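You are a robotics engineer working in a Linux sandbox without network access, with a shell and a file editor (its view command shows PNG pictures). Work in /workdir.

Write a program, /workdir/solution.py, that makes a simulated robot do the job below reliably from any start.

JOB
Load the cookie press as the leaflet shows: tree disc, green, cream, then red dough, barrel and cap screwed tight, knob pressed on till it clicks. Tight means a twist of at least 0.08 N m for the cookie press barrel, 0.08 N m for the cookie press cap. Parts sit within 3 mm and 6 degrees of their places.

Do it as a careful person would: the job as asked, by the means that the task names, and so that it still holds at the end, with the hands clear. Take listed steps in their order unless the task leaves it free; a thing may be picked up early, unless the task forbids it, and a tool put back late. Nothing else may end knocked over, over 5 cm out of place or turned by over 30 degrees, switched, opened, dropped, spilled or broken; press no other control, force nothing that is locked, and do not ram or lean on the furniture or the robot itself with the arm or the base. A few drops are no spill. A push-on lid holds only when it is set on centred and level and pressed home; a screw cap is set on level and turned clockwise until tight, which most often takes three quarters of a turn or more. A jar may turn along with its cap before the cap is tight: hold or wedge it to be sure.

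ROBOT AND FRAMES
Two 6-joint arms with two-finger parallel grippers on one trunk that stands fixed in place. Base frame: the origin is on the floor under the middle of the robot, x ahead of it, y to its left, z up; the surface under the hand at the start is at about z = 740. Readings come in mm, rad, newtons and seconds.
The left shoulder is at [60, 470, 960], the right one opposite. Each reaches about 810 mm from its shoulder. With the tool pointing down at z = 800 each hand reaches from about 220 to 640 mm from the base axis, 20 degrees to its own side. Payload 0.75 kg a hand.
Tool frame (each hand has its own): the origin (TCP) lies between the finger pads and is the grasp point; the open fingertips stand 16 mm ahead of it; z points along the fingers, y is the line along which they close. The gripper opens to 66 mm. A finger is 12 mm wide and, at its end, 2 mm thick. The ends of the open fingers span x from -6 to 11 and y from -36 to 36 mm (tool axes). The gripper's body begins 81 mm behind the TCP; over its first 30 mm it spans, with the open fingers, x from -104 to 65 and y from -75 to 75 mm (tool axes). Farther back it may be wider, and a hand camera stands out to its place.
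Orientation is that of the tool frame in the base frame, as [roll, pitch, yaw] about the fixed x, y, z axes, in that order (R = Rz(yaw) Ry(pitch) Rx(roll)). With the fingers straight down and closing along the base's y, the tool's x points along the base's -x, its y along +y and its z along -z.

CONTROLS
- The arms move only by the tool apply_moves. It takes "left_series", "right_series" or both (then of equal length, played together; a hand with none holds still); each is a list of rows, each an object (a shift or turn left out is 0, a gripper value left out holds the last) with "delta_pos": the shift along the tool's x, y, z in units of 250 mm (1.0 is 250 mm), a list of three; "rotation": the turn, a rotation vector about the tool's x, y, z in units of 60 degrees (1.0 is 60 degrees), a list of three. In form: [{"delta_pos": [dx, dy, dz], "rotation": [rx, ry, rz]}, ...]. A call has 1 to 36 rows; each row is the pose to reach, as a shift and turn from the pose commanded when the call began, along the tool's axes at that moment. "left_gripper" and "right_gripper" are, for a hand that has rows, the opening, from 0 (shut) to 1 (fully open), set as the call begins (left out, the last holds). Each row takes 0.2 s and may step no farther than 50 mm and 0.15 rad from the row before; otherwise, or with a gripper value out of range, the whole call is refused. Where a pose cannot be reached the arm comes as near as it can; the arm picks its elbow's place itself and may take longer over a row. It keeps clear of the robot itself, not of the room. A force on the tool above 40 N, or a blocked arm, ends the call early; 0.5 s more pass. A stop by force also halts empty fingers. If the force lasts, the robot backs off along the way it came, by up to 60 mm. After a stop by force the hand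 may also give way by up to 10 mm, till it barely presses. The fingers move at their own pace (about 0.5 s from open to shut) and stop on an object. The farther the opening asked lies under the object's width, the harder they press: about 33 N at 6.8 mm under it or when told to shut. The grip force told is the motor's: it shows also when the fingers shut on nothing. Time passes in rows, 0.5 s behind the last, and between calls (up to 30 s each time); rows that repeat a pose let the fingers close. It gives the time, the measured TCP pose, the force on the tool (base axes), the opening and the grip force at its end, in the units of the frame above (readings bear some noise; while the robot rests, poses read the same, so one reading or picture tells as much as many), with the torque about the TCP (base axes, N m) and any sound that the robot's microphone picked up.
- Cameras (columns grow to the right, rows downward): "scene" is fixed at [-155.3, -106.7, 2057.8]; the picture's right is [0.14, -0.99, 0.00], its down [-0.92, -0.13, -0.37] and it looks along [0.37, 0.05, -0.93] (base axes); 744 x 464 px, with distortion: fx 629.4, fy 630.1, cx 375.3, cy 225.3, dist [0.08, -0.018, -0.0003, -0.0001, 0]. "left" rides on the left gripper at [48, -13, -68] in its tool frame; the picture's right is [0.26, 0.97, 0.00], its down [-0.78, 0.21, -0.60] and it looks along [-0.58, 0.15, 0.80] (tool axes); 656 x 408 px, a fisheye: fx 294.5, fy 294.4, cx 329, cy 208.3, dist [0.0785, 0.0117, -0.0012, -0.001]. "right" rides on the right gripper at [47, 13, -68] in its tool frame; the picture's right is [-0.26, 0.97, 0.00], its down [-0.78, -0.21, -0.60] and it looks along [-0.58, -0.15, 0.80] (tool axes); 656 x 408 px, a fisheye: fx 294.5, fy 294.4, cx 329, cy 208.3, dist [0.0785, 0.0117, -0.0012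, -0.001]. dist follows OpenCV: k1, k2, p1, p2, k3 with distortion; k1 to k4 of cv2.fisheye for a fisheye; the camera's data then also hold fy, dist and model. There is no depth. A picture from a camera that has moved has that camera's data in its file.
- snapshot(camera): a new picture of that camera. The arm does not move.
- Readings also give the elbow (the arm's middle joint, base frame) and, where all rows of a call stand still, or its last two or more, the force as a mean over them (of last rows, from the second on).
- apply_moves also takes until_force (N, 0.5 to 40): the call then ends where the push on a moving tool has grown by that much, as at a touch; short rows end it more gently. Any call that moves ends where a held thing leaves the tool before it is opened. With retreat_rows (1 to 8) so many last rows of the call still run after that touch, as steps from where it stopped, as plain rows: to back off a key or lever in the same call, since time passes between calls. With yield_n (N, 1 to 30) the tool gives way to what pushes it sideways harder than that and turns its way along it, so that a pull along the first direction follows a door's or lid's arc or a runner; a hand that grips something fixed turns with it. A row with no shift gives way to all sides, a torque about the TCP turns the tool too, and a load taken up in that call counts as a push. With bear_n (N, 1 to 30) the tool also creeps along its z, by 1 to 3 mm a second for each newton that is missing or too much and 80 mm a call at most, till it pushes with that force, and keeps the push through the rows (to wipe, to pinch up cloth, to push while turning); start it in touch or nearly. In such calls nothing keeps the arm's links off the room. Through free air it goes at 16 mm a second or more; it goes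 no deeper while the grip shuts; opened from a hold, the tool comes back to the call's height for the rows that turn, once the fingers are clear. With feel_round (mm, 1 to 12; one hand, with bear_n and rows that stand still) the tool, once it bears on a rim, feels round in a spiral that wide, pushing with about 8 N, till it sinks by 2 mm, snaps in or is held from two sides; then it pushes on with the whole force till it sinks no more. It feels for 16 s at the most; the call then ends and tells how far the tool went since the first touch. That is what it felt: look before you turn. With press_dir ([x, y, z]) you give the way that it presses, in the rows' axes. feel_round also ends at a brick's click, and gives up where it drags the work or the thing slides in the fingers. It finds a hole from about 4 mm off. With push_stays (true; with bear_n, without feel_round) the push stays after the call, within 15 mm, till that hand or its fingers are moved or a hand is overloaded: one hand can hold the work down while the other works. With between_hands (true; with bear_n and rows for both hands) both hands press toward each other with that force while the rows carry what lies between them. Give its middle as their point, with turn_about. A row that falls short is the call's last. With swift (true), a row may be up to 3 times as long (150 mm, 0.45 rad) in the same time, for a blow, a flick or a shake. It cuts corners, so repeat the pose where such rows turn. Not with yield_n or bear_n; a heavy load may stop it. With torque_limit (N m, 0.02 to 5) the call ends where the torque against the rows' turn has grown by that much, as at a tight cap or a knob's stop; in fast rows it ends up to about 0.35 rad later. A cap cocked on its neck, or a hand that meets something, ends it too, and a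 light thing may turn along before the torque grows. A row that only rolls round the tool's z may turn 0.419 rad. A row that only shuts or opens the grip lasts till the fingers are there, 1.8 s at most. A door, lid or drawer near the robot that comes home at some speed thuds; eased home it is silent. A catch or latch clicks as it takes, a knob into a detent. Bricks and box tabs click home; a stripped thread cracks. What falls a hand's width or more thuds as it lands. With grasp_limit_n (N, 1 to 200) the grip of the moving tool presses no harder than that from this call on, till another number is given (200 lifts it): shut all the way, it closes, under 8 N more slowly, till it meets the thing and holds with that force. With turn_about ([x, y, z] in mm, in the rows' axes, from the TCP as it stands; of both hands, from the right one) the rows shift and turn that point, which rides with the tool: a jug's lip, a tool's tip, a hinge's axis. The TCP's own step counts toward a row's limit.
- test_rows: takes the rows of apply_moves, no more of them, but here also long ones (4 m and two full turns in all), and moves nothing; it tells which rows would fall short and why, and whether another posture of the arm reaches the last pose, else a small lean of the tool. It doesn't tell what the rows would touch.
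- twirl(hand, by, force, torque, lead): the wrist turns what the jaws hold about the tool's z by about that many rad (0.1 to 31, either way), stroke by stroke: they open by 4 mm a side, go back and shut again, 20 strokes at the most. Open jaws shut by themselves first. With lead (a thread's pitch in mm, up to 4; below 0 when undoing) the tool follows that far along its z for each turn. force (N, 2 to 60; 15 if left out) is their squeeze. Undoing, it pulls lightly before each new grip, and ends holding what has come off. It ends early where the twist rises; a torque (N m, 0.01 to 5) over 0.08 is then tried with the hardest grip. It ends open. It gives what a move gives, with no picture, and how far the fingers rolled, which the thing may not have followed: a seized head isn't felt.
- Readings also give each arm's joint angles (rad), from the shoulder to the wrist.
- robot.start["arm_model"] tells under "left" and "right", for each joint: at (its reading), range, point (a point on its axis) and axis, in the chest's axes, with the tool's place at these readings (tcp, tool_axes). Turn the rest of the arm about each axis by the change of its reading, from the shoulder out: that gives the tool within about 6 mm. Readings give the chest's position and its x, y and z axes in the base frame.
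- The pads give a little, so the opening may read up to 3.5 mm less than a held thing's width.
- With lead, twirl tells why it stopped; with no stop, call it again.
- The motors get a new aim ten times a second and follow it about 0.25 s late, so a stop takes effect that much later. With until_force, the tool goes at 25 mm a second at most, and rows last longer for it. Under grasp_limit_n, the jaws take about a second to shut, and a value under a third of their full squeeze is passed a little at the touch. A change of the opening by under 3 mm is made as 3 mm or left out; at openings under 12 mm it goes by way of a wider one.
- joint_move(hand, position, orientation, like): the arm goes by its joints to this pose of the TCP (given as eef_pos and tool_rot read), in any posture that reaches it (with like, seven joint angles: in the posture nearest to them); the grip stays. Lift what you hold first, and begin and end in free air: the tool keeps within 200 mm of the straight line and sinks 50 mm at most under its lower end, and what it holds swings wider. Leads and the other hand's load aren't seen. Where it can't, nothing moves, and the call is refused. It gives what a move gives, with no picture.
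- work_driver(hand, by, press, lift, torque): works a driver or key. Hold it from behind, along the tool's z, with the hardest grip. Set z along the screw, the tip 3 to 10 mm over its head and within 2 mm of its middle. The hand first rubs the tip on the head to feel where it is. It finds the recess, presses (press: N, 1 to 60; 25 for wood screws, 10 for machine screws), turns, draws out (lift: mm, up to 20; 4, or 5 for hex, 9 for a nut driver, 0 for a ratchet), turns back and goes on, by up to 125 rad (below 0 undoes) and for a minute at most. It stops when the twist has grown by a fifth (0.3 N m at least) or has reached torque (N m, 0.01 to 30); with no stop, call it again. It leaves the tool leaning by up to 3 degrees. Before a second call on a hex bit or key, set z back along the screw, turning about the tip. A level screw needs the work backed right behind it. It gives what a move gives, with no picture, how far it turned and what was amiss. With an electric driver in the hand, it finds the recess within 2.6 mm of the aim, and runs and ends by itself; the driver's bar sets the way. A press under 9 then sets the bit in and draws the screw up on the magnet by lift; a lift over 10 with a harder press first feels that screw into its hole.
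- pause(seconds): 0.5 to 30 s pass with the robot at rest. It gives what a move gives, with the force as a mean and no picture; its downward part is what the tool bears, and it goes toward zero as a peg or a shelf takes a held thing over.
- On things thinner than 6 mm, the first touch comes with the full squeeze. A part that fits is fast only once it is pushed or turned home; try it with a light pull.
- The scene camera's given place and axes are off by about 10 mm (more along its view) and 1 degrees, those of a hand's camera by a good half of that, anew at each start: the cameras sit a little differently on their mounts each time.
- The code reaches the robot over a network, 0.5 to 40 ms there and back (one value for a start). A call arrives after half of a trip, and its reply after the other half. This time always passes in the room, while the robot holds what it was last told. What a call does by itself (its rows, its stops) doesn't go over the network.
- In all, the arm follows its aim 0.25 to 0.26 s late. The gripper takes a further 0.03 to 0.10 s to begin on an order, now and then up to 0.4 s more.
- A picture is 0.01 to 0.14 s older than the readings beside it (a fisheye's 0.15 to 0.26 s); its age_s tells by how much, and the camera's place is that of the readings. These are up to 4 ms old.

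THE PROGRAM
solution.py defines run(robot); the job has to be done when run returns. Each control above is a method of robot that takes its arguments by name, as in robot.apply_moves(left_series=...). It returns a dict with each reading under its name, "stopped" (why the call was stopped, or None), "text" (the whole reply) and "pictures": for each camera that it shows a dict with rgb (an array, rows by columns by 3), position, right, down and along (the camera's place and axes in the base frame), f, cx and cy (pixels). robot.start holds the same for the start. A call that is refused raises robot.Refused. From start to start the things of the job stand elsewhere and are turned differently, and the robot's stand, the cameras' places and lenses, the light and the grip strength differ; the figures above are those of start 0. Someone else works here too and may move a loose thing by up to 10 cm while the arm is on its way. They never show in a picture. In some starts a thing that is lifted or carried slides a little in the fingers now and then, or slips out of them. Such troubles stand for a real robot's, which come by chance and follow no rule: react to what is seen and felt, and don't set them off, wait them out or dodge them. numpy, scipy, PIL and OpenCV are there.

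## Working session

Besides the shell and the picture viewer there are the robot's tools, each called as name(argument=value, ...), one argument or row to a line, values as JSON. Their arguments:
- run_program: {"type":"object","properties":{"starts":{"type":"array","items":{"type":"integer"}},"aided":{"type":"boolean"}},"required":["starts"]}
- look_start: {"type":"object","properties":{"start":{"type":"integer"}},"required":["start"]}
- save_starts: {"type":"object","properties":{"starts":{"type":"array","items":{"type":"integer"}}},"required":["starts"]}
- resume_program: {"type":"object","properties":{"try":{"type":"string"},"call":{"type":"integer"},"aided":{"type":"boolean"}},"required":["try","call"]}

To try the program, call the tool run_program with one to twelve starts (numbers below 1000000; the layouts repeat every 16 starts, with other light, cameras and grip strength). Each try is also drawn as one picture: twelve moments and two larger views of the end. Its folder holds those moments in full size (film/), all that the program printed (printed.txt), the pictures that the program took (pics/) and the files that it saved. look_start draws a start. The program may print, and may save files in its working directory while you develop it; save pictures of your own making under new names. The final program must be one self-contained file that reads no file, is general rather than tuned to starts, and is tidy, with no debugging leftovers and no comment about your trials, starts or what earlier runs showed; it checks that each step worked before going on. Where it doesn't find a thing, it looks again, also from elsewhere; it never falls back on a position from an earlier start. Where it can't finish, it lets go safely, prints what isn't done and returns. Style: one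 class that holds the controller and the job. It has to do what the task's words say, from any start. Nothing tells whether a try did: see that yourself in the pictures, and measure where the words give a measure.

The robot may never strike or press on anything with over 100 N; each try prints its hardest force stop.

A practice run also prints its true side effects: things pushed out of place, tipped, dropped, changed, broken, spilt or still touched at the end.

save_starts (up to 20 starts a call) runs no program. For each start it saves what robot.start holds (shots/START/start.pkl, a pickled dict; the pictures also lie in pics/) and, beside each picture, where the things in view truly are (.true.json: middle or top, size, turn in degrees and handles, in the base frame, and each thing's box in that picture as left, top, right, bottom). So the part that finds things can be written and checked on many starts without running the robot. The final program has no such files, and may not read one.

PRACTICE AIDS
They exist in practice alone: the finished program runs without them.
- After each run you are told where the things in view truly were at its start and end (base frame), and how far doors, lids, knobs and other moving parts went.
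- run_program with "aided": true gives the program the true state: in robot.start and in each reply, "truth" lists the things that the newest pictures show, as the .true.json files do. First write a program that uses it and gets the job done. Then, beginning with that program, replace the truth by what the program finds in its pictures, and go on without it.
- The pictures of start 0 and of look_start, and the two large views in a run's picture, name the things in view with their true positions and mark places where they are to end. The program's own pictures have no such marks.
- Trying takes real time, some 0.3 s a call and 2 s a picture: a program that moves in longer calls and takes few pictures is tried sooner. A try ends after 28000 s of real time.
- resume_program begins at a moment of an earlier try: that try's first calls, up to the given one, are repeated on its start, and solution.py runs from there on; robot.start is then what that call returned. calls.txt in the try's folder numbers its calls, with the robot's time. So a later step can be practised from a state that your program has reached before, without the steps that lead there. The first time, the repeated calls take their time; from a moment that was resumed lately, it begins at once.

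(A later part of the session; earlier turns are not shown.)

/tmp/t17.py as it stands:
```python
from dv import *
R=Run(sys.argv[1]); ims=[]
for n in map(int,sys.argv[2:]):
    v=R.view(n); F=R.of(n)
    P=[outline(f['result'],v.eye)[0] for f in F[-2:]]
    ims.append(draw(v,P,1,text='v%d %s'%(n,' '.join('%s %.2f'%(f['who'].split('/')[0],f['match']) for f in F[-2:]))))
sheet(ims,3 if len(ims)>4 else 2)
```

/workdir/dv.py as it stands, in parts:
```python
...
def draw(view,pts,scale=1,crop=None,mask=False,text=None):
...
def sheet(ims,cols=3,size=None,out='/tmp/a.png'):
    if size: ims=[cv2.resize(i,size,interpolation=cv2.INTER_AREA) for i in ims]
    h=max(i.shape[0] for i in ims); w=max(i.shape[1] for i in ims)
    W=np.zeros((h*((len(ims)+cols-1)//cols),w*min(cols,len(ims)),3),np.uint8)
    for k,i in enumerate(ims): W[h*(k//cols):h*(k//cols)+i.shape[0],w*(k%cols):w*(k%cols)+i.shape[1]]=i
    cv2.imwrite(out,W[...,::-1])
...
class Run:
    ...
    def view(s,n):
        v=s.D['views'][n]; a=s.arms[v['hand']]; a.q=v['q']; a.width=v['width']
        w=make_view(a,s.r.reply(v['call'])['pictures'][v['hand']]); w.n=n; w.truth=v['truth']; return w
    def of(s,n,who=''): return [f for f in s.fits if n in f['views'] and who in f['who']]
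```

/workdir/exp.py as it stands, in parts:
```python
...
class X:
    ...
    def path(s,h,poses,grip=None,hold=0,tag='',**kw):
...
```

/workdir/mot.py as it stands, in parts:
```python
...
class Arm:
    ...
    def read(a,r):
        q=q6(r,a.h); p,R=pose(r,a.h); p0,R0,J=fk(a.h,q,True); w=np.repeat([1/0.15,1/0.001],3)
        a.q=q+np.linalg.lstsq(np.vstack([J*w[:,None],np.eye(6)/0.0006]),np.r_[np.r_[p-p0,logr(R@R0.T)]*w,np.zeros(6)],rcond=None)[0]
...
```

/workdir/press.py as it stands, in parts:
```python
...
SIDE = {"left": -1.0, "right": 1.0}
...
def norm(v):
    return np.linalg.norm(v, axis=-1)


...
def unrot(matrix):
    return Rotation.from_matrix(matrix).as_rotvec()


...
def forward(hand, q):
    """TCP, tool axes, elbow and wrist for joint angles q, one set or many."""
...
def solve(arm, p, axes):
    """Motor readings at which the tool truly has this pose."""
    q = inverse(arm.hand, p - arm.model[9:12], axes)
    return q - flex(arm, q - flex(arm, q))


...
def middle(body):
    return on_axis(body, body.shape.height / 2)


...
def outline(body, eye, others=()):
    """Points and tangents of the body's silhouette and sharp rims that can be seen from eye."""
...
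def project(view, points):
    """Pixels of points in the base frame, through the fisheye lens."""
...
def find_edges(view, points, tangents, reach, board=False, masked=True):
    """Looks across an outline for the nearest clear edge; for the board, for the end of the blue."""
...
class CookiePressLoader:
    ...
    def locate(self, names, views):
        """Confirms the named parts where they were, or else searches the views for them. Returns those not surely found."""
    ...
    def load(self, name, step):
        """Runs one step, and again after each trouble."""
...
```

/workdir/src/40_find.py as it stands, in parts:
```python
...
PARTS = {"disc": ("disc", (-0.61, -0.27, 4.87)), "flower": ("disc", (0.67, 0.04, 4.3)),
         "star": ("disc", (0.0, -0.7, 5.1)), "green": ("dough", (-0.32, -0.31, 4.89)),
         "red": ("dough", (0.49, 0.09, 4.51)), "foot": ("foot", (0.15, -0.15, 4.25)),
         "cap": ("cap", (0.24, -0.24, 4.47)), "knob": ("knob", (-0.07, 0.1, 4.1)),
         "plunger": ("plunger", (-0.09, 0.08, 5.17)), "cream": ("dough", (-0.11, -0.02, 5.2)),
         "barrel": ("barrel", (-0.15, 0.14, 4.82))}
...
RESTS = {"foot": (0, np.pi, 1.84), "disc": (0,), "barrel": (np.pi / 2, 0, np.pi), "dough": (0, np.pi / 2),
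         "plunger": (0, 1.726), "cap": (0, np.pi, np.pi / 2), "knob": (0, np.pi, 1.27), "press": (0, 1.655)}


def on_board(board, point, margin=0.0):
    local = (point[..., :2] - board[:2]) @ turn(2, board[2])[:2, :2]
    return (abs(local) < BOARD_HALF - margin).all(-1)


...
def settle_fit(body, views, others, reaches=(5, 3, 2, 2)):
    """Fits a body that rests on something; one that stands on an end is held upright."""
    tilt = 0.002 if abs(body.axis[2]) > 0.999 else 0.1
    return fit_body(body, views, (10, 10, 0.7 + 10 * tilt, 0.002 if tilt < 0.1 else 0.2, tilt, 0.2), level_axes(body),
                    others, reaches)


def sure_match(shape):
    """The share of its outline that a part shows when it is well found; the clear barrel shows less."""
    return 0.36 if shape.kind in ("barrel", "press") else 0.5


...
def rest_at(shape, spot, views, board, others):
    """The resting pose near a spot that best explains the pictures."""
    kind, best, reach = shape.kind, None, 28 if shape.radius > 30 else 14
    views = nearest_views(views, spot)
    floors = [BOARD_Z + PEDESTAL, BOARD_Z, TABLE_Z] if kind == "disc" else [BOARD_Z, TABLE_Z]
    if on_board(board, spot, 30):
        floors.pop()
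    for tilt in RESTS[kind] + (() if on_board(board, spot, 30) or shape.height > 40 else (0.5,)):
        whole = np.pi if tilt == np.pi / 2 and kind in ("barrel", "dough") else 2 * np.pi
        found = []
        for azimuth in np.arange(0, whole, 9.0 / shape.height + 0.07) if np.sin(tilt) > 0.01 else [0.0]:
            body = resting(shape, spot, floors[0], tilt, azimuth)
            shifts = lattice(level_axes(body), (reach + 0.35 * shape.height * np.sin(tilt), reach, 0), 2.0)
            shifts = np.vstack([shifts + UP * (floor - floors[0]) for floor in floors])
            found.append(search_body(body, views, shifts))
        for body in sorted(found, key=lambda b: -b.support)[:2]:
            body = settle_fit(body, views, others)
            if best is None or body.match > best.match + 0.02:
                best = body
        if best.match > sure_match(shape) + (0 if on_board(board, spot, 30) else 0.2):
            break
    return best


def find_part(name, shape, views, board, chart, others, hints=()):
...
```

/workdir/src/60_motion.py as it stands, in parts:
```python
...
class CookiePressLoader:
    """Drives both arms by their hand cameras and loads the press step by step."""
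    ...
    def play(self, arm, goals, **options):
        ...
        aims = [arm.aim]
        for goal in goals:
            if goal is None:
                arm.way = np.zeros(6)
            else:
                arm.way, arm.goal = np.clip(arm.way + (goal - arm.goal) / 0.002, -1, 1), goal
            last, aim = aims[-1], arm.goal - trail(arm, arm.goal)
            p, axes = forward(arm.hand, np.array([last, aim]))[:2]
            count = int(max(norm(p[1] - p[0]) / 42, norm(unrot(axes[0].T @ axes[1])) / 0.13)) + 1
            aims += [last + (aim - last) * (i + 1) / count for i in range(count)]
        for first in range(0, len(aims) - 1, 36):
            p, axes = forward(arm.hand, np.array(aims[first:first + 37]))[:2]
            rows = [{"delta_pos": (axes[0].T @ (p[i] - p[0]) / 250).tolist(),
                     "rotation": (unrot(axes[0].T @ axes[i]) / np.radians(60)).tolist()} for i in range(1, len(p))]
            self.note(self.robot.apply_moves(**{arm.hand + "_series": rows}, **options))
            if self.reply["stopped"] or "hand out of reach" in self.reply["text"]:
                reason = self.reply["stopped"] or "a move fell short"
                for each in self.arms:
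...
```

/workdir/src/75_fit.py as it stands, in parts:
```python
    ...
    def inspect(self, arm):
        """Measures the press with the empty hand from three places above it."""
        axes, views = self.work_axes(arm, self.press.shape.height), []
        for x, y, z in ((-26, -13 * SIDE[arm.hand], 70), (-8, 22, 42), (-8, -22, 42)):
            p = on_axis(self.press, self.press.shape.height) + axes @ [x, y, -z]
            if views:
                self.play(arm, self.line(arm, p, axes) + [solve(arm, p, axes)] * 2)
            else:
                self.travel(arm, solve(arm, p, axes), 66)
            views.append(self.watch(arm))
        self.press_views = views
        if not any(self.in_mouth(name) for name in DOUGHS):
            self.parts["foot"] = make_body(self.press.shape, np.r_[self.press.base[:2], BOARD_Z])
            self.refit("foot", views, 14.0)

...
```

```bash
cd /workdir; ls runs/045_start73; for d in runs/045_*; do echo "== $d"; grep -n '^ *[0-9]* *[0-9.]* *! [fm]\|tamp\|STOPPED\|HEARD\|= screw_down\|= foot_follows\|> look_\|make_room' $d/log.txt | cut -c1-130 | sed 's/  */ /g' | cut -d' ' -f2- | tr '\n' '|' | cut -c1-1500; echo; done; ./py -c "
import pickle
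s,c=pickle.load(open('runs/045_start73/rec.pkl','rb'))
for x in c[::-1]:
    if isinstance(x[2],dict) and x[2].get('truth'):
        print([t for t in x[2]['truth'] if 'cap' in t['name'] or 'barrel' in t['name']]); break
"
```

```text
calls.txt
dev.pkl
film
film.png
log.txt
pics
printed.txt
rec.pkl
solution.py
== runs/045_start65
204 374.9 = screw_down -> True |210 382.3 = foot_follows -> True |256 459.8 HEARD heard: thud|286 505.2 HEARD heard: thud|422 737.6 = screw_down -> True |484 845.5 HEARD heard: snap|

== runs/045_start67
191 365.2 = screw_down -> True |197 372.6 = foot_follows -> True |248 456.7 HEARD heard: thud|464 836.6 = screw_down -> True |476 854.9 ! fit_knob knob Lost('the knob is not where it was')|477 857.0 > look_for knob|513 924.7 ! fit_knob knob Lost('the knob is not where it was')|514 926.9 > look_for knob|558 991.8 HEARD heard: snap|

== runs/045_start70
167 339.9 = screw_down -> True |170 343.0 = foot_follows -> False |212 421.0 STOPPED stopped in row 5 (left hand): the held thing left the tool; the commanded pose is now the measured on|214 422.5 ! fit_barrel barrel Trouble('the barrel has slipped from the hand')|217 426.5 > look_for barrel|257 498.0 STOPPED stopped in row 3 (left hand): the held thing left the tool; the commanded pose is now the measured on|259 499.5 ! fit_barrel barrel Trouble('the barrel has slipped from the hand')|262 503.5 > look_for barrel|313 616.9 = screw_down -> True |316 619.9 = foot_follows -> False |435 850.4 = screw_down -> True |441 858.0 = foot_follows -> True |513 990.1 HEARD heard: thud|538 1028.9 HEARD heard: thud|549 1040.6 ! fit_dough red Lost('the red is not where it was')|550 1042.8 > look_for red|655 1208.0 ! fit_cap cap Trouble('the cap has slid in the fingers')|664 1222.7 > look_round |774 1448.6 = screw_down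 -> True |837 1562.7 HEARD heard: snap|

== runs/045_start73
163 309.4 = screw_down -> True |166 312.6 = foot_follows -> False |278 523.7 = screw_down -> True |284 531.1 = foot_follows -> True |335 618.5 HEARD heard: thud|441 784.3 ! fit_plunger plunger Trouble('the plunger is not at its seat')|448 791.9 > look_round |557 1019.4 = screw_down -> True |622 1134.4 HEARD heard: snap|

== runs/045_start76
165 324.6 = screw_down -> True |168 327.7 = foot_follows -> False |285 547.9 = screw_down -> True |291 555.4 = foot_follows -> True |369 677.3 HEARD heard: thud|519 944.6 = screw_down -> True |581 1054.2 HEARD heard: snap|

== runs/045_start77
226 470.6 = screw_down -> True |229 473.7 = foot_follows -> False |340 687.4 = screw_down -> True |346 695.1 = foot_follows -> True |399 788.3 HEARD heard: thud|532 1007.9 STOPPED stopped in row 6 (right hand): the held thing left the tool; the commanded pose is now the measured o|532 1007.9 HEARD heard: thud|534 1009.4 ! fit_cap cap Trouble('the cap has slipped from the hand')|537 1013.5 > look_for cap|627 1189.4 = screw_down -> True |687 1291.5 HEARD heard: snap|

== runs/045_start78
60 127.3 > look_round |106 274.6 ! fit_disc disc Lost('the foot is not where it was')|107 276.8 > look_for foot|266 590.1 = screw_down -> True |272 597.7 = foot_follows -> True |322 681.7 HEARD heard: thud|527 1034.1 = screw_down -> True |586 1140.3 HEARD heard: snap|

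== runs/045_start79
180 351.7 = screw_down -> True |186 359.1 = foot_follows -> True |253 485.8 HEARD heard: thud|499 905.7 = screw_down -> True |559 1004.4 HEARD heard: snap|

[{'name': 'cookie press barrel', 'centre': [409.0, -98.0, 827.0], 'size': [46.0, 45.0, 125.0], 'yaw': 174.0, 'tilt': 0, 'foot_top_z': [764.0, 889.0]}, {'name': 'cookie press cap', 'centre': [409.0, -98.0, 890.0], 'size': [55.0, 55.0, 26.0], 'yaw': -35.0, 'tilt': 0, 'foot_top_z': [877.0, 903.0]}]
```

View /workdir/runs/045_start77/film.png

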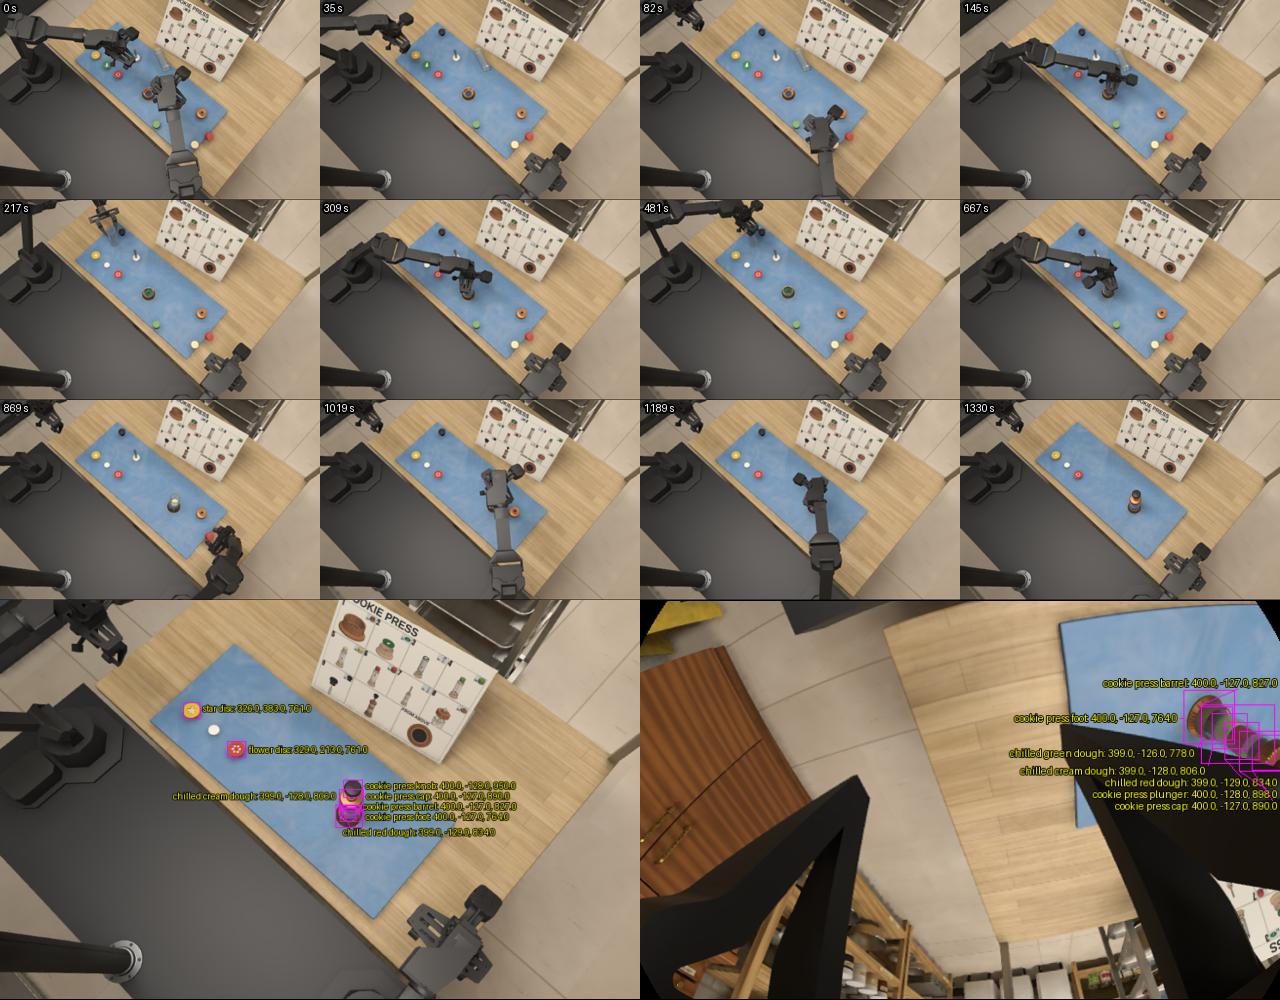

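```bash
cd /workdir && f() { awk -v a=$2 -v b=$3 '$1>=a && $1<=b' runs/045_start$1/log.txt | cut -c1-150 | grep -v 'ease\|grip\|twist' | sed 's/  */ /g'; echo ------; }; f 73 425 500 | head -50; f 67 466 520 | head -50
```

```text
 431 775.0 = sink right 884.27 0.00 -> 0.08 
 435 779.6 > inspect right
 437 781.5 TRUTH plunger [ 429. -101. 970.] -> [ 412. -106. 898.] tilt 0 (v90)
 441 784.3 = in_mouth green -> False 
 441 784.3 = in_mouth cream -> False 
 441 784.3 = in_mouth red -> False 
 441 784.3 = refit foot [v90,v91,v92] 14.00 -> [429.1 -88.7 750.2] t0.1 m0.28 
 441 784.3 = at_seat plunger -> [426.6 -86.5 856.4] t1.4 m0.24 rise 8.1
 441 784.3 = seated plunger -> False 
 441 784.3 = in_mouth plunger -> False 
 441 784.3 ! fit_plunger plunger Trouble('the plunger is not at its seat')
 441 784.3 > recover the plunger is not at its seat plunger
 441 784.3 > free_hands 
 442 787.0 > inspect right
 448 791.9 = in_mouth green -> False 
 448 791.9 = in_mouth cream -> False 
 448 791.9 = in_mouth red -> False 
 448 791.9 = refit foot [v93,v94,v95] 14.00 -> [422.6 -99.2 751.4] t0.1 m0.52 
 448 791.9 = at_seat plunger -> [421.6 -99.6 849.6] t0.4 m0.55 rise 0.2
 448 791.9 = seated plunger -> True 
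 448 791.9 > look_round 
 486 882.4 = locate [flower,star,foot,cap] [v96,v97,v98,v99] -> [] 
 486 882.4 > fit_plunger plunger
 486 882.4 > inspect right
 492 890.0 = in_mouth green -> False 
 492 890.0 = in_mouth cream -> False 
 492 890.0 = in_mouth red -> False 
 492 890.0 = refit foot [v113,v114,v115] 14.00 -> [422. -99.6 750.2] t0.2 m0.36 
 492 890.0 = at_seat plunger -> [ 420.9 -101.4 851.6] t0.5 m0.39 rise 3.3
 492 890.0 = seated plunger -> True 
 492 890.0 > fit_cap cap
 492 890.0 > move_press 
 492 890.0 = at_seat plunger -> [ 420.9 -101.4 851.6] t0.5 m0.39 rise 3.3
 492 890.0 = plan cap False -> hop(right g0 lean0 -> None) 
 492 890.0 > pick cap hop(right g0 lean0 -> None)
 494 895.7 = refit cap [v116] -> [ 571.8 -339.8 747.3] t0.1 m0.51 
 496 898.3 = refit cap [v117] 4.00 -> [ 571.2 -339.6 746.9] t0.1 m0.49 
------
 467 839.9 > inspect right
 469 841.6 TRUTH foot [ 334. -169. 764.] -> [ 324. -191. 764.] tilt 0 (v85)
 469 841.6 TRUTH disc [ 333. -170. 762.] -> [ 324. -190. 762.] tilt 0 (v85)
 469 841.6 TRUTH green [ 332. -170. 778.] -> [ 324. -190. 778.] tilt 0 (v85)
 469 841.6 TRUTH cream [ 334. -170. 806.] -> [ 323. -190. 806.] tilt 0 (v85)
 469 841.6 TRUTH red [ 333. -169. 834.] -> [ 323. -192. 834.] tilt 0 (v85)
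 469 841.6 TRUTH plunger [ 332. -170. 898.] -> [ 323. -191. 898.] tilt 0 (v85)
 469 841.6 TRUTH barrel [ 334. -169. 827.] -> [ 324. -191. 827.] tilt 0 (v85)
 469 841.6 TRUTH cap [ 348. -163. 988.] -> [ 324. -191. 890.] tilt 0 (v85)
 473 844.3 = in_mouth green -> False 
 473 844.3 = in_mouth cream -> False 
 473 844.3 = in_mouth red -> False 
 473 844.3 = refit foot [v85,v86,v87] 14.00 -> [ 321. -192.9 752.2] t0.6 m0.68 
 473 844.3 = at_seat cap -> [ 323. -193.6 877. ] t0.6 m0.57 rise -2.2
 473 844.3 = seated cap -> True 
 473 844.3 > fit_knob knob
 473 844.3 > move_press 
 473 844.3 = at_seat plunger -> [ 321.4 -193.9 849.8] t0.8 m0.61 rise -0.3
 473 844.3 = plan knob False -> hop(left g22 lean40 -> [331.2 -20.9 750. ] t0.0) 
 473 844.3 > pick knob hop(left g22 lean40 -> [331.2 -20.9 750. ] t0.0)
 476 854.9 ! refit knob [v88] Lost('the knob is not where it was')
 476 854.9 ! pick knob hop(left g22 lean40 -> [331.2 -20.9 750. ] t0.0) Lost('the knob is not where it was')
 476 854.9 ! fit_knob knob Lost('the knob is not where it was')
 476 854.9 > recover the knob is not where it was knob
 476 854.9 > free_hands 
 477 857.0 > look_for knob
 485 872.3 = locate [knob] [v89,v90,v91,v92] -> [] 
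 485 872.3 > fit_knob knob
 485 872.3 > move_press 
 485 872.3 > inspect right
 492 882.2 = in_mouth green -> False 
 492 882.2 = in_mouth cream -> False 
 492 882.2 = in_mouth red -> False 
 492 882.2 = refit foot [v93,v94,v95] 14.00 -> [ 320.9 -192.8 751.7] t0.6 m0.69 
 492 882.2 = at_seat plunger -> [ 321.7 -193.9 849.9] t0.6 m0.63 rise 0.2
 492 882.2 = plan knob False -> hop(left g15 lean-30 -> [331.1 -50.9 750. ] t0.0) 
 492 882.2 > pick knob hop(left g15 lean-30 -> [331.1 -50.9 750. ] t0.0)
 495 890.3 = refit knob [v96] -> [567.6 469.9 752.3] t41.3 m0.64 
 497 893.0 = refit knob [v97] 4.00 -> [567.8 471.5 751.1] t39.0 m0.40 
 502 899.4 > put left hop(left g15 lean-30 -> [331.1 -50.9 750. ] t0.0)
 505 906.6 truth in hand [ 3.8 -1. 12.7] tilt 38 w 38.0
 505 906.6 = gauge left [v98] [-1.3 -0. 28.7] lean-18.4 mid [ 3.3 -0. 15. ] m0.29
 510 913.3 = plan knob False -> hop(right g0 lean0 -> None) 
 510 913.3 > pick knob hop(right g0 lean0 -> None)
 513 924.7 TRUTH knob [336. -50. 787.] -> [338. -65. 764.] tilt 0 (v99)
 513 924.7 ! refit knob [v99] Lost('the knob is not where it was')
 513 924.7 ! pick knob hop(right g0 lean0 -> None) Lost('the knob is not where it was')
 513 924.7 ! fit_knob knob Lost('the knob is not where it was')
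 513 924.7 > recover the knob is not where it was knob
 513 924.7 > free_hands 
```

```bash
cd /workdir && f() { awk -v a=$2 -v b=$3 '$1>=a && $1<=b' runs/045_start$1/log.txt | cut -c1-150 | grep -v 'ease\|grip\|twist\|in_mouth' | sed 's/  */ /g'; echo ------; }; f 73 395 434; ./py /tmp/t17.py runs/045_start73 90 91 92 113 114 115; cp /tmp/a.png /tmp/b.png; grep -n 'TRUTH knob' runs/045_start67/log.txt;  ./py /tmp/t17.py runs/045_start67 88 89 96 97 98 99
```

```text
 395 713.4 > inspect right
 397 715.2 TRUTH red [ 429. -101. 934.] -> [ 412. -105. 834.] tilt 0 (v83)
 401 717.9 = refit foot [v83,v84,v85] 14.00 -> [422.6 -99.3 751.3] t0.5 m0.60 
 401 717.9 = seated red -> True 
 401 717.9 > fit_plunger plunger
 401 717.9 > move_press 
 401 717.9 = plan plunger False -> hop(right g0 lean0 -> None) 
 401 717.9 > pick plunger hop(right g0 lean0 -> None)
 403 721.2 = refit plunger [v86] -> [ 522.1 -255.9 750.9] t0.0 m0.71 
 405 723.8 = refit plunger [v87] 4.00 -> [ 522.7 -255.2 752. ] t0.1 m0.61 
 410 729.8 > present right [421.5 -99.7 890.3]
 412 734.2 truth in hand [ 3.1 -0.9 43.8] tilt 0 w 10.6
 414 736.5 truth in hand [ 2.7 -0.9 44.5] tilt 0 w 10.6
 414 736.5 = gauge right [v88,v89] [ 3.1 -0.8 91. ] lean-1.8 mid [ 4.7 -0.2 41. ] m0.76
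 414 736.5 = refit foot [v89] 10.00 -> [423.2 -99.2 751.5] t0.6 m0.54 
 414 736.5 = present -> . 
 414 736.5 > enter right [421.5 -99.7 890.3] . 6
 419 747.7 = sink right 884.27 0.00 -> 4.71 
 431 775.0 = sink right 884.27 0.00 -> 0.08 
------
457: 513  924.7         TRUTH knob [336. -50. 787.] -> [338. -65. 764.] tilt 0 (v99)
505: 573 1019.5       TRUTH knob [ 323. -191.  954.] -> [ 324. -192.  950.] tilt 0 (v112)
```

View /tmp/b.png

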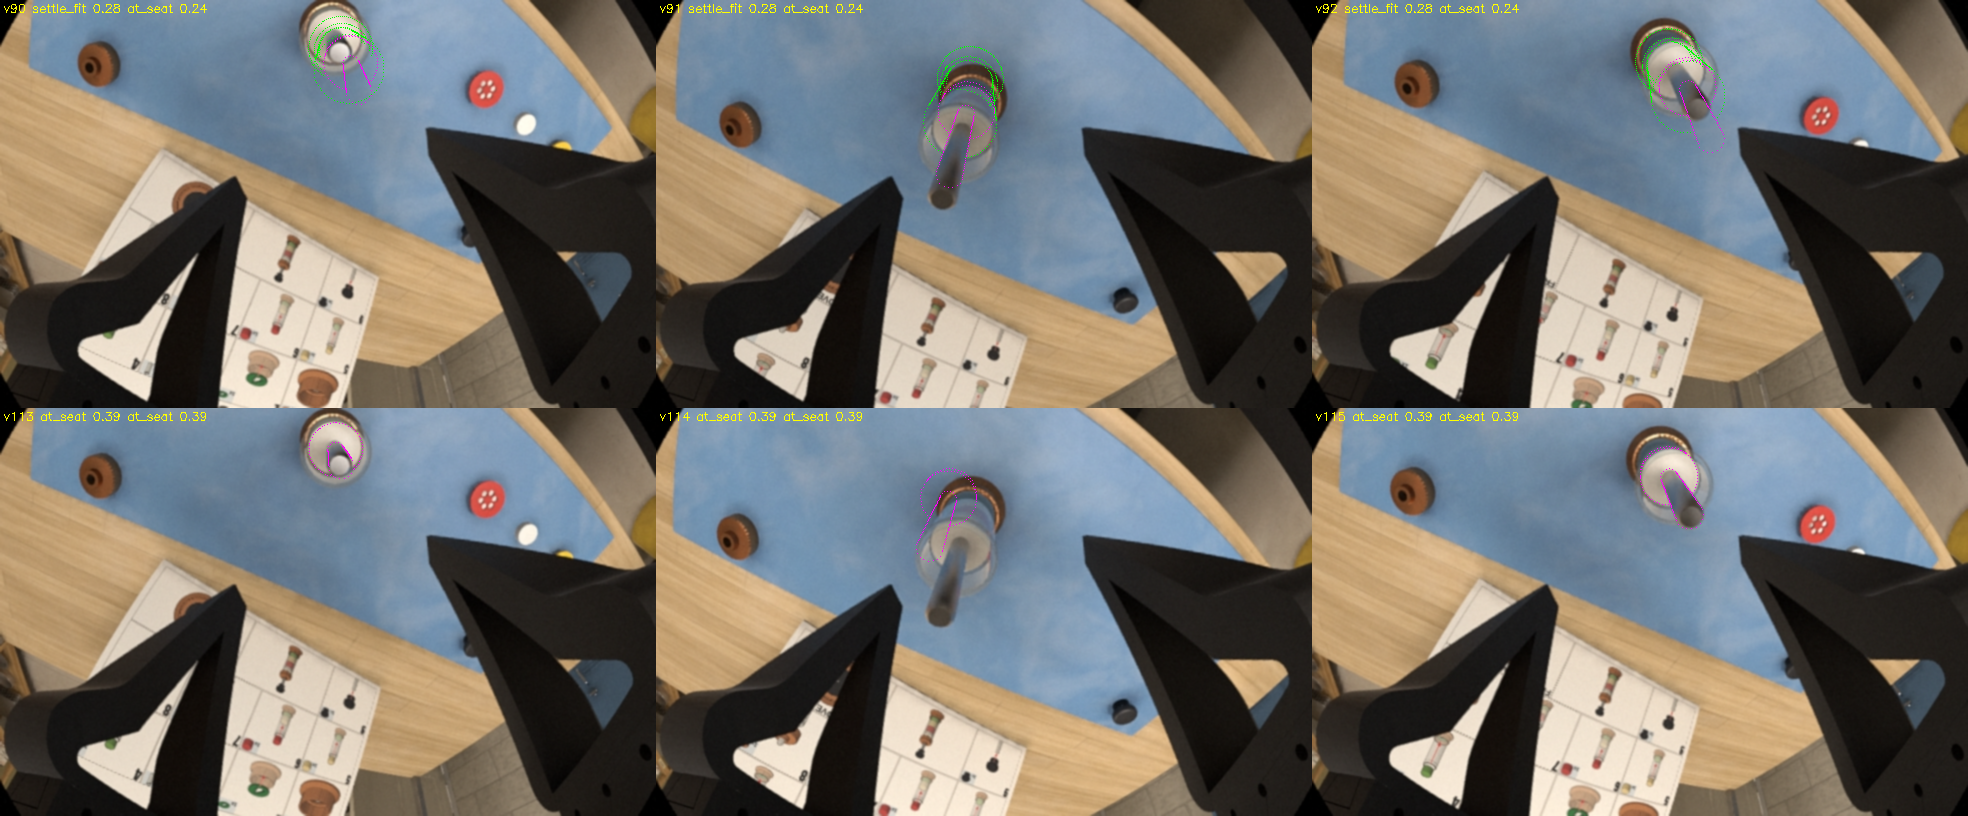

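View /tmp/a.png

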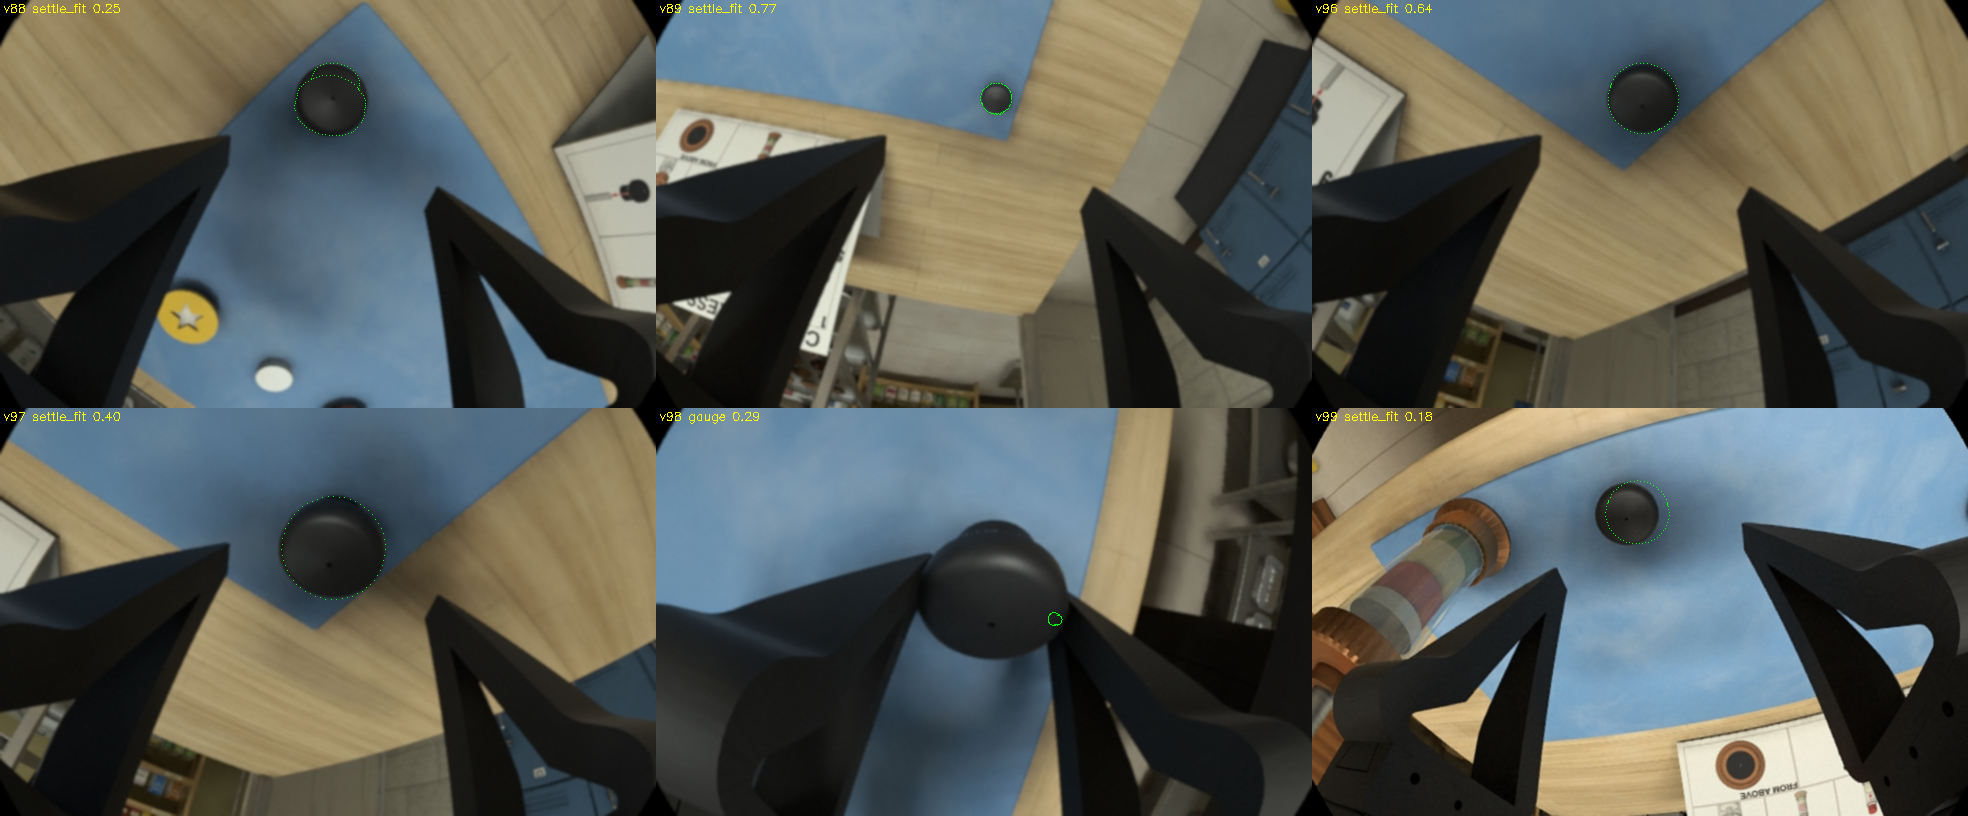

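```bash
cd /workdir && cat > /tmp/t23.py <<'EOF'
from dv import *
np.set_printoptions(precision=3)
R=Run('runs/045_start73')
for n in (83,84,85,90,91,92,93,94,95,113,114,115):
    v=R.D['views'][n]; c=R.r.calls[v['call']][2]; p=R.r.calls[v['call']-1]; pic=c['pictures']['right']
    print(n,'age',pic.get('age_s'),'t',p[2]['time_s'],c['time_s'],'rows',len(p[1].get('right_series',[])),'dpos',np.array(c['right_eef_pos'])-p[2]['right_eef_pos'],'q',v['q'],c['right_joint angles'][2])
R=Run('runs/045_start67'); f=R.of(88)[0]; v=R.view(88); b=f['result']
print(f['body'].base,b.base,b.axis,f['spread'])
e=find_edges(v,*outline(b,v.eye),2); np.set_printoptions(precision=1); print(e.offset,e.weight)
sheet([draw(v,[outline(b,v.eye)[0]],5,(*project(v,middle(b)),110,100))])
EOF
./py /tmp/t23.py
```

```text
Traceback (most recent call last):
  File "/tmp/t23.py", line 6, in <module>
    print(n,'age',pic.get('age_s'),'t',p[2]['time_s'],c['time_s'],'rows',len(p[1].get('right_series',[])),'dpos',np.array(c['right_eef_pos'])-p[2]['right_eef_pos'],'q',v['q'],c['right_joint angles'][2])
                                                      ~^^^^^^^^^^
KeyError: 'time_s'
```

```bash
cd /workdir && cat > /tmp/t23.py <<'EOF'
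from dv import *
np.set_printoptions(precision=3)
R=Run('runs/045_start73')
print([ (c[0],list(c[2].keys())) for c in R.r.calls[R.D['views'][91]['call']:][:1]], R.r.calls[R.D['views'][91]['call']][2]['text'])
for n in (83,84,85,90,91,92,93,94,95,113,114,115):
    v=R.D['views'][n]; c=R.r.calls[v['call']][2]; p=R.r.calls[v['call']-1]; pic=c['pictures']['right']
    i=v['call']-1
    while R.r.calls[i][0]=='snapshot': i-=1
    p=R.r.calls[i]; P,A=forward('right',v['q'])[:2]; a=R.arms['right']
    print(n,'age',pic.get('age_s'),'t',p[2]['time_s'],'rows',len(p[1].get('right_series',[])),'dcam',np.array(pic['position'])-(P+A@a.mount[0]),'q',v['q'],p[2]['right_joint angles'][2])
R=Run('runs/045_start67'); f=R.of(88)[0]; v=R.view(88); b=f['result']
print(f['body'].base,b.base,b.axis,f['spread'])
e=find_edges(v,*outline(b,v.eye),2); np.set_printoptions(precision=1); print(e.offset,e.weight)
sheet([draw(v,[outline(b,v.eye)[0]],5,(*project(v,middle(b)),110,100))])
EOF
./py /tmp/t23.py
```

```text
[('snapshot', ['stopped', 'text', 'taken', 'truth', 'pictures'])] taken
83 age 0.203 t 715.2 rows 6 dcam [ 0.539 -0.275  0.127] q [ 0.78   0.728  0.797 -0.058  1.676 -0.009] 0.0
84 age 0.188 t 716.5 rows 4 dcam [ 0.253 -0.178  0.114] q [ 0.85   0.653  1.042 -0.056  1.513  0.059] 0.0
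85 age 0.207 t 717.9 rows 4 dcam [ 0.218 -0.393 -0.17 ] q [ 0.761  0.653  1.044 -0.056  1.508 -0.023] 0.0
90 age 0.185 t 781.5 rows 6 dcam [ 0.726 -0.196 -0.08 ] q [ 0.78   0.836  0.414 -0.056  1.96  -0.007] 0.0
91 age 0.204 t 782.9 rows 4 dcam [ 0.49  -0.418 -0.309] q [ 0.851  0.63   0.871 -0.062  1.705  0.065] 0.0
92 age 0.199 t 784.3 rows 4 dcam [ 0.538 -0.385 -0.251] q [ 0.761  0.632  0.853 -0.061  1.71  -0.021] 0.0
93 age 0.206 t 789.2 rows 8 dcam [ 0.365 -0.161  0.09 ] q [ 0.786  0.817  0.639 -0.065  1.746 -0.005] 0.0
94 age 0.201 t 790.5 rows 4 dcam [ 0.496 -0.501  0.111] q [ 0.854  0.721  0.93  -0.063  1.564  0.063] 0.0
95 age 0.196 t 791.9 rows 4 dcam [ 0.766 -0.252  0.047] q [ 0.766  0.722  0.926 -0.063  1.564 -0.024] 0.0
113 age 0.189 t 887.3 rows 17 dcam [ 0.471 -0.432 -0.181] q [ 0.782  0.843  0.389 -0.058  1.969  0.   ] 0.0
114 age 0.208 t 888.7 rows 4 dcam [ 0.598 -0.28   0.239] q [ 0.851  0.627  0.867 -0.056  1.703  0.065] 0.0
115 age 0.193 t 890.0 rows 4 dcam [ 0.575 -0.201 -0.103] q [ 0.763  0.635  0.85  -0.056  1.709 -0.024] 0.0
[568.121 472.439 757.138] [567.377 471.559 754.35 ] [-0.702 -0.45   0.553] (10, 10, 1.7, 0.2, 0.1, 0.2)
[    -0.5     -0.7     -0.8     -1.      -1.1     -1.      -0.9     -0.7     -0.6     -0.1      0.2      0.8      1.7     -3.1     -1.2      0.      -1.4      1.2      0.7      0.2     -0.3      1.1     -0.7     -0.4
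      0.       0.  -74933.7      1.      -0.2     -2.       1.4      2.2      0.6     -0.9     -1.8     -2.      -2.8     -2.4      2.       2.1     -1.4     -0.8      0.4     -1.7     -1.1     -0.6     -1.      -1.5
     -1.8     -1.5     -1.4     -1.      -2.4     -2.2     -2.4     -1.8     -1.3     -0.8     -0.6     -0.2      0.3      0.5      0.7      0.6      0.8      0.4      0.2     -0.1     -0.6     -1.      -1.4     -1.7
     -2.      -2.      -1.9      1.       1.3    -14.5      1.7      1.7      1.7      1.1      0.3     -1.6     -3.4     -0.8      1.      -1.7     -1.4     -0.8     -0. ] [1.  1.  1.  1.  1.  1.  1.  1.  1.  1.  1.  1.  1.  0.  0.3 0.5 0.5 1.  1.  1.  0.2 0.1 0.  0.  0.  0.  0.  0.  0.1 0.  0.1 0.4 0.5 0.6 0.6 0.6 0.  0.  1.  1.  0.4 0.4 0.4 0.1 0.1 0.9 0.9 0.9 0.9 1.  1.  1.  0.  0.8
 0.  0.9 0.9 0.9 0.9 0.9 0.9 0.9 0.9 0.9 0.9 0.9 1.  1.  1.  1.  1.  1.  1.  1.  1.  0.4 0.5 0.  0.5 1.  0.9 0.9 0.9 0.5 0.  0.  0.1 1.  1.  1.  1. ]
```

```bash
cd /workdir && cat > /tmp/e3.py <<'EOF'
import sys; sys.path.insert(0,'/tmp'); from ed import *
sub('60_motion.py','''            count = int(max(norm(p[1] - p[0]) / 42, norm(unrot(axes[0].T @ axes[1])) / 0.13)) + 1
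''','''            count = int(max(norm(p[1] - p[0]) / 42, max(norm(unrot(axes[0].T @ axes[1])), abs(aim - last).max()) / 0.13)) + 1
''')
sub('75_fit.py','(-26, -13 * SIDE[arm.hand], 70)','(-26, -13 * SIDE[arm.hand], 52)')
sub('75_fit.py','[solve(arm, p, axes)] * 2)','[solve(arm, p, axes)] * 3)')
sub('40_find.py','''            body = settle_fit(body, views, others)
            if best is None or body.match > best.match + 0.02:
                best = body
        if best.match > sure_match(shape) + (0 if on_board(board, spot, 30) else 0.2):
            break
''','''            body = settle_fit(body, views, others)
            if tilt == ASLANT and on_board(board, middle(body), 5):
                continue
            if best is None or body.match > best.match + 0.02:
                best = body
        if best.match > sure_match(shape) + (0 if on_board(board, middle(best), 5) else 0.2):
            break
''')
sub('40_find.py','else (0.5,)):','else (ASLANT,)):')
sub('40_find.py','''"press": (0, 1.655)}
''','''"press": (0, 1.655)}
ASLANT = 0.5  # the angle of a short part that has tipped over the board's edge
''')
EOF
python3 /tmp/e3.py; python3 build.py; cat > /tmp/t24.py <<'EOF'
from dv import *
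import dev
for d in sorted(glob.glob('runs/04[045]_start*'))[int(sys.argv[1])::2]:
    try: R=Run(d)
    except Exception as e: continue
    L=open(d+'/log.txt').read(); import re
    c1=int(re.search(r'^ *(\d+) .*= locate',L,re.M).group(1))
    V=[R.view(n) for n,v in enumerate(R.D['views']) if v['call']<c1]
    m=CookiePressLoader.__new__(CookiePressLoader); m.parts={}; m.board=R.board; m.arms=list(R.arms.values())
    T={}
    for v in V: T.update(v.truth)
    t0=time.time(); miss=m.locate(PARTS,V); bad=[]
    off=np.median([middle(m.parts[n])-T[n]['centre'] for n in m.parts if n in T],0)
    for n in PARTS:
        b=m.parts.get(n)
        if b is None or n not in T: bad.append(n+' none'); continue
        e=norm(middle(b)-T[n]['centre']-off); tl=np.degrees(np.arccos(np.clip(b.axis[2],-1,1))); tt=T[n]['tilt']
        if e>8 or min(abs(tl-tt),abs(180-tl-tt) if b.shape.kind in('dough','barrel') else 99)>6 or b.match<sure_match(b.shape)+.03: bad.append('%s e%.0f tilt %.0f/%.0f m%.2f'%(n,e,tl,tt,b.match))
    print(d[-11:],len(V),'%.0fs'%(time.time()-t0),miss,bad,flush=True)
EOF
(./py /tmp/t24.py 0 > /tmp/o0 & ./py /tmp/t24.py 1 > /tmp/o1; wait; cat /tmp/o0 /tmp/o1)
```

```text
1802 lines
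040_start48 24 5s [] []
040_start50 23 6s ['red'] ['flower e491 tilt 45/0 m0.52', 'red none']
040_start53 23 5s [] ['barrel e3 tilt 90/90 m0.39']
040_start55 24 5s [] []
044_start48 24 4s [] []
044_start58 23 5s [] []
044_start60 24 5s [] []
044_start62 24 6s [] ['barrel e1 tilt 89/90 m0.39']
045_start65 23 5s [] []
045_start70 24 31s [] ['barrel e4 tilt 89/90 m0.38']
045_start76 24 5s [] []
045_start78 24 13s ['barrel'] ['barrel e4 tilt 91/90 m0.32']
040_start49 23 5s [] []
040_start52 23 5s [] []
040_start54 24 30s [] []
040_start56 23 5s [] []
044_start57 23 5s [] []
044_start59 24 5s [] []
044_start61 23 5s [] []
044_start63 24 5s [] []
045_start67 23 4s [] ['knob e3 tilt 0/0 m0.52']
045_start73 23 6s [] []
045_start77 24 6s [] []
045_start79 24 6s [] []
```

```bash
cd /workdir && f() { awk -v a=$2 -v b=$3 '$1>=a && $1<=b' runs/045_start$1/log.txt | cut -c1-150 | grep -v 'ease\|= grip\|twist\|in_mouth' | sed 's/  */ /g'; echo ------; }; f 70 170 316 | grep -v 'refit\|> free_h\|> recover\|= plan'; f 70 640 664; f 78 55 61 | head -30
```

```text
 170 343.0 TRUTH foot [431. 103. 764.] -> [425. 112. 764.] tilt 0 (v44)
 170 343.0 TRUTH disc [430. 104. 762.] -> [425. 112. 762.] tilt 0 (v44)
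 170 343.0 truth in hand [-2. 2.4 53.9] tilt 179 w 44.4
 170 343.0 = foot_follows -> False 
 170 343.0 > put left hop(left g72 lean180 -> [547.8 286.8 875. ] t180.0)
 173 351.3 truth in hand [-4.1 0.8 54.1] tilt 178 w 44.4
 173 351.3 = gauge left [v45] [-4.6 -0.3 -6.3] lean179.9 mid [-4.7 0.4 56.2] m0.36
 178 357.9 > inspect left
 180 361.6 TRUTH barrel [552. 285. 837.] -> [550. 284. 813.] tilt 180 (v46)
 184 364.4 = at_seat disc -> [423.7 115. 762.4] t0.6 m0.68 rise 1.3
 184 364.4 = seated disc -> True 
 184 364.4 > pick barrel hop(left g59 lean120 -> [547.8 349.3 772.7] t90.0)
 193 382.6 > put left hop(left g59 lean120 -> [547.8 349.3 772.7] t90.0)
 196 392.1 truth in hand [-10.7 2.3 20.7] tilt 90 w 45.2
 196 392.1 = gauge left [v51] [ 43.8 -0. -12.9] lean119.8 mid [-10.4 -0.1 18.1] m0.54
 201 399.5 > pick barrel hop(left g23 lean-60 -> [547.7 316.8 750. ] t0.0)
 204 409.6 TRUTH barrel [550. 282. 790.] -> [554. 282. 773.] tilt 90 (v52)
 211 419.1 > put left hop(left g23 lean-60 -> [547.7 316.8 750. ] t0.0)
 212 421.0 STOPPED stopped in row 5 (left hand): the held thing left the tool; the commanded pose is now the measured one
 214 422.5 ! put left hop(left g23 lean-60 -> [547.7 316.8 750. ] t0.0) Trouble('the barrel has slipped from the hand')
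 214 422.5 ! fit_barrel barrel Trouble('the barrel has slipped from the hand')
 217 426.5 > look_for barrel
 219 431.7 TRUTH barrel [554. 282. 773.] -> [555. 262. 773.] tilt 90 (v54)
 225 440.8 = locate [barrel] [v54,v55,v56,v57] -> [] 
 225 440.8 > fit_barrel barrel
 225 440.8 > inspect left
 231 452.1 > pick barrel hop(left g25 lean-50 -> [547.7 316.8 750. ] t0.0)
 240 466.8 > put left hop(left g25 lean-50 -> [547.7 316.8 750. ] t0.0)
 243 476.1 truth in hand [-11.9 -1.7 29.2] tilt 175 w 44.2
 243 476.1 = gauge left [v63] [-55.1 -0.8 71.7] lean-44.2 mid [-11.5 -0.4 26.9] m0.62
 248 482.9 > pick barrel hop(left g0 lean0 -> None)
 250 487.8 TRUTH barrel [550. 310. 828.] -> [552. 313. 813.] tilt 180 (v64)
 257 498.0 STOPPED stopped in row 3 (left hand): the held thing left the tool; the commanded pose is now the measured one
 259 499.5 ! pick barrel hop(left g0 lean0 -> None) Trouble('the barrel has slipped from the hand')
 259 499.5 ! fit_barrel barrel Trouble('the barrel has slipped from the hand')
 262 503.5 > look_for barrel
 270 515.0 = locate [barrel] [v66,v67,v68,v69] -> [] 
 270 515.0 > fit_barrel barrel
 270 515.0 > inspect left
 276 541.7 > pick barrel hop(left g0 lean0 -> None)
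 285 557.7 > present left [423.7 114.1 778.3]
 287 564.3 truth in hand [-0.1 0.1 59.1] tilt 179 w 45.0
 289 566.9 truth in hand [-0.6 0.4 59.2] tilt 179 w 45.0
 289 566.9 = gauge left [v75,v76] [ -0. -0.9 120.1] lean-0.3 mid [ 0.3 -0.4 57.6] m0.52
 289 566.9 = present -> . 
 289 566.9 > enter left [423.7 114.1 778.3] . 6
 296 582.9 = sink left 772.32 0.00 -> 1.34 
 296 582.9 > take_hold left barrel
 296 582.9 > screw_down left
 297 584.1 = bear left 12 z 765.7 F [3.7, -3.5, 11.6]
 308 607.2 = bear left 12 z 764.4 F [6.5, -6.9, 19.0]
 313 616.9 = screw_down -> True 
 313 616.9 > foot_follows left
 316 619.9 TRUTH foot [425. 112. 764.] -> [420. 120. 764.] tilt 0 (v77)
 316 619.9 TRUTH disc [425. 112. 762.] -> [420. 121. 762.] tilt 0 (v77)
 316 619.9 truth in hand [-2.8 2.2 55.2] tilt 179 w 44.2
 316 619.9 = foot_follows -> False 
 316 619.9 > put left hop(left g72 lean180 -> [547.8 286.8 875. ] t180.0)
------
 641 1180.0 = refit foot [v139,v140,v141] 14.00 -> [ 428.1 -155. 750.3] t0.2 m0.60 
 641 1180.0 = at_seat plunger -> [ 427.4 -155.2 848.2] t0.4 m0.75 rise -0.1
 641 1180.0 = seated plunger -> True 
 641 1180.0 > fit_cap cap
 641 1180.0 > move_press 
 641 1180.0 = at_seat plunger -> [ 427.4 -155.2 848.2] t0.4 m0.75 rise -0.1
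 641 1180.0 = plan cap False -> hop(right g0 lean0 -> None) 
 641 1180.0 > pick cap hop(right g0 lean0 -> None)
 643 1187.7 = refit cap [v142] -> [ 610.8 -335.9 750.3] t0.0 m0.63 
 645 1190.3 = refit cap [v143] 4.00 -> [ 610.9 -335.7 749.6] t0.1 m0.51 
 650 1197.0 > present right [ 426.7 -155.6 948.2]
 653 1205.6 truth in hand [-2.7 1.9 8.9] tilt 4 w 52.6
 655 1208.0 truth in hand [-1.6 2.3 9.2] tilt 4 w 52.6
 655 1208.0 = gauge right [v144,v145] [ 0.7 -0.1 22. ] lean4.9 mid [-0.4 -0.1 9. ] m0.45
 655 1208.0 ! present right [ 426.7 -155.6 948.2] Trouble('the cap has slid in the fingers')
 655 1208.0 ! fit_cap cap Trouble('the cap has slid in the fingers')
 655 1208.0 > recover the cap has slid in the fingers cap
 655 1208.0 > free_hands 
 656 1210.5 = plan cap -> hop(right g0 lean0 -> [ 429.2 -313.5 750. ] t0.0) 
 656 1210.5 > put right hop(right g0 lean0 -> [ 429.2 -313.5 750. ] t0.0)
 659 1216.2 truth in hand [1.5 1.7 7.7] tilt 1 w 52.6
 659 1216.2 = gauge right [v146] [ 0.9 0. 21.6] lean5.0 mid [-0.3 -0. 8.7] m0.44
 664 1222.7 > look_round 
------
 60 127.3 = locate {'disc': ('disc', (-0.61, -0.27, 4.87)), 'flower': ('disc', (0.67, 0.04, 4.3)), 'star': ('disc', (0.0, -0.7, 5.1)), 'green': (
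 60 127.3 > look_round 
------
```

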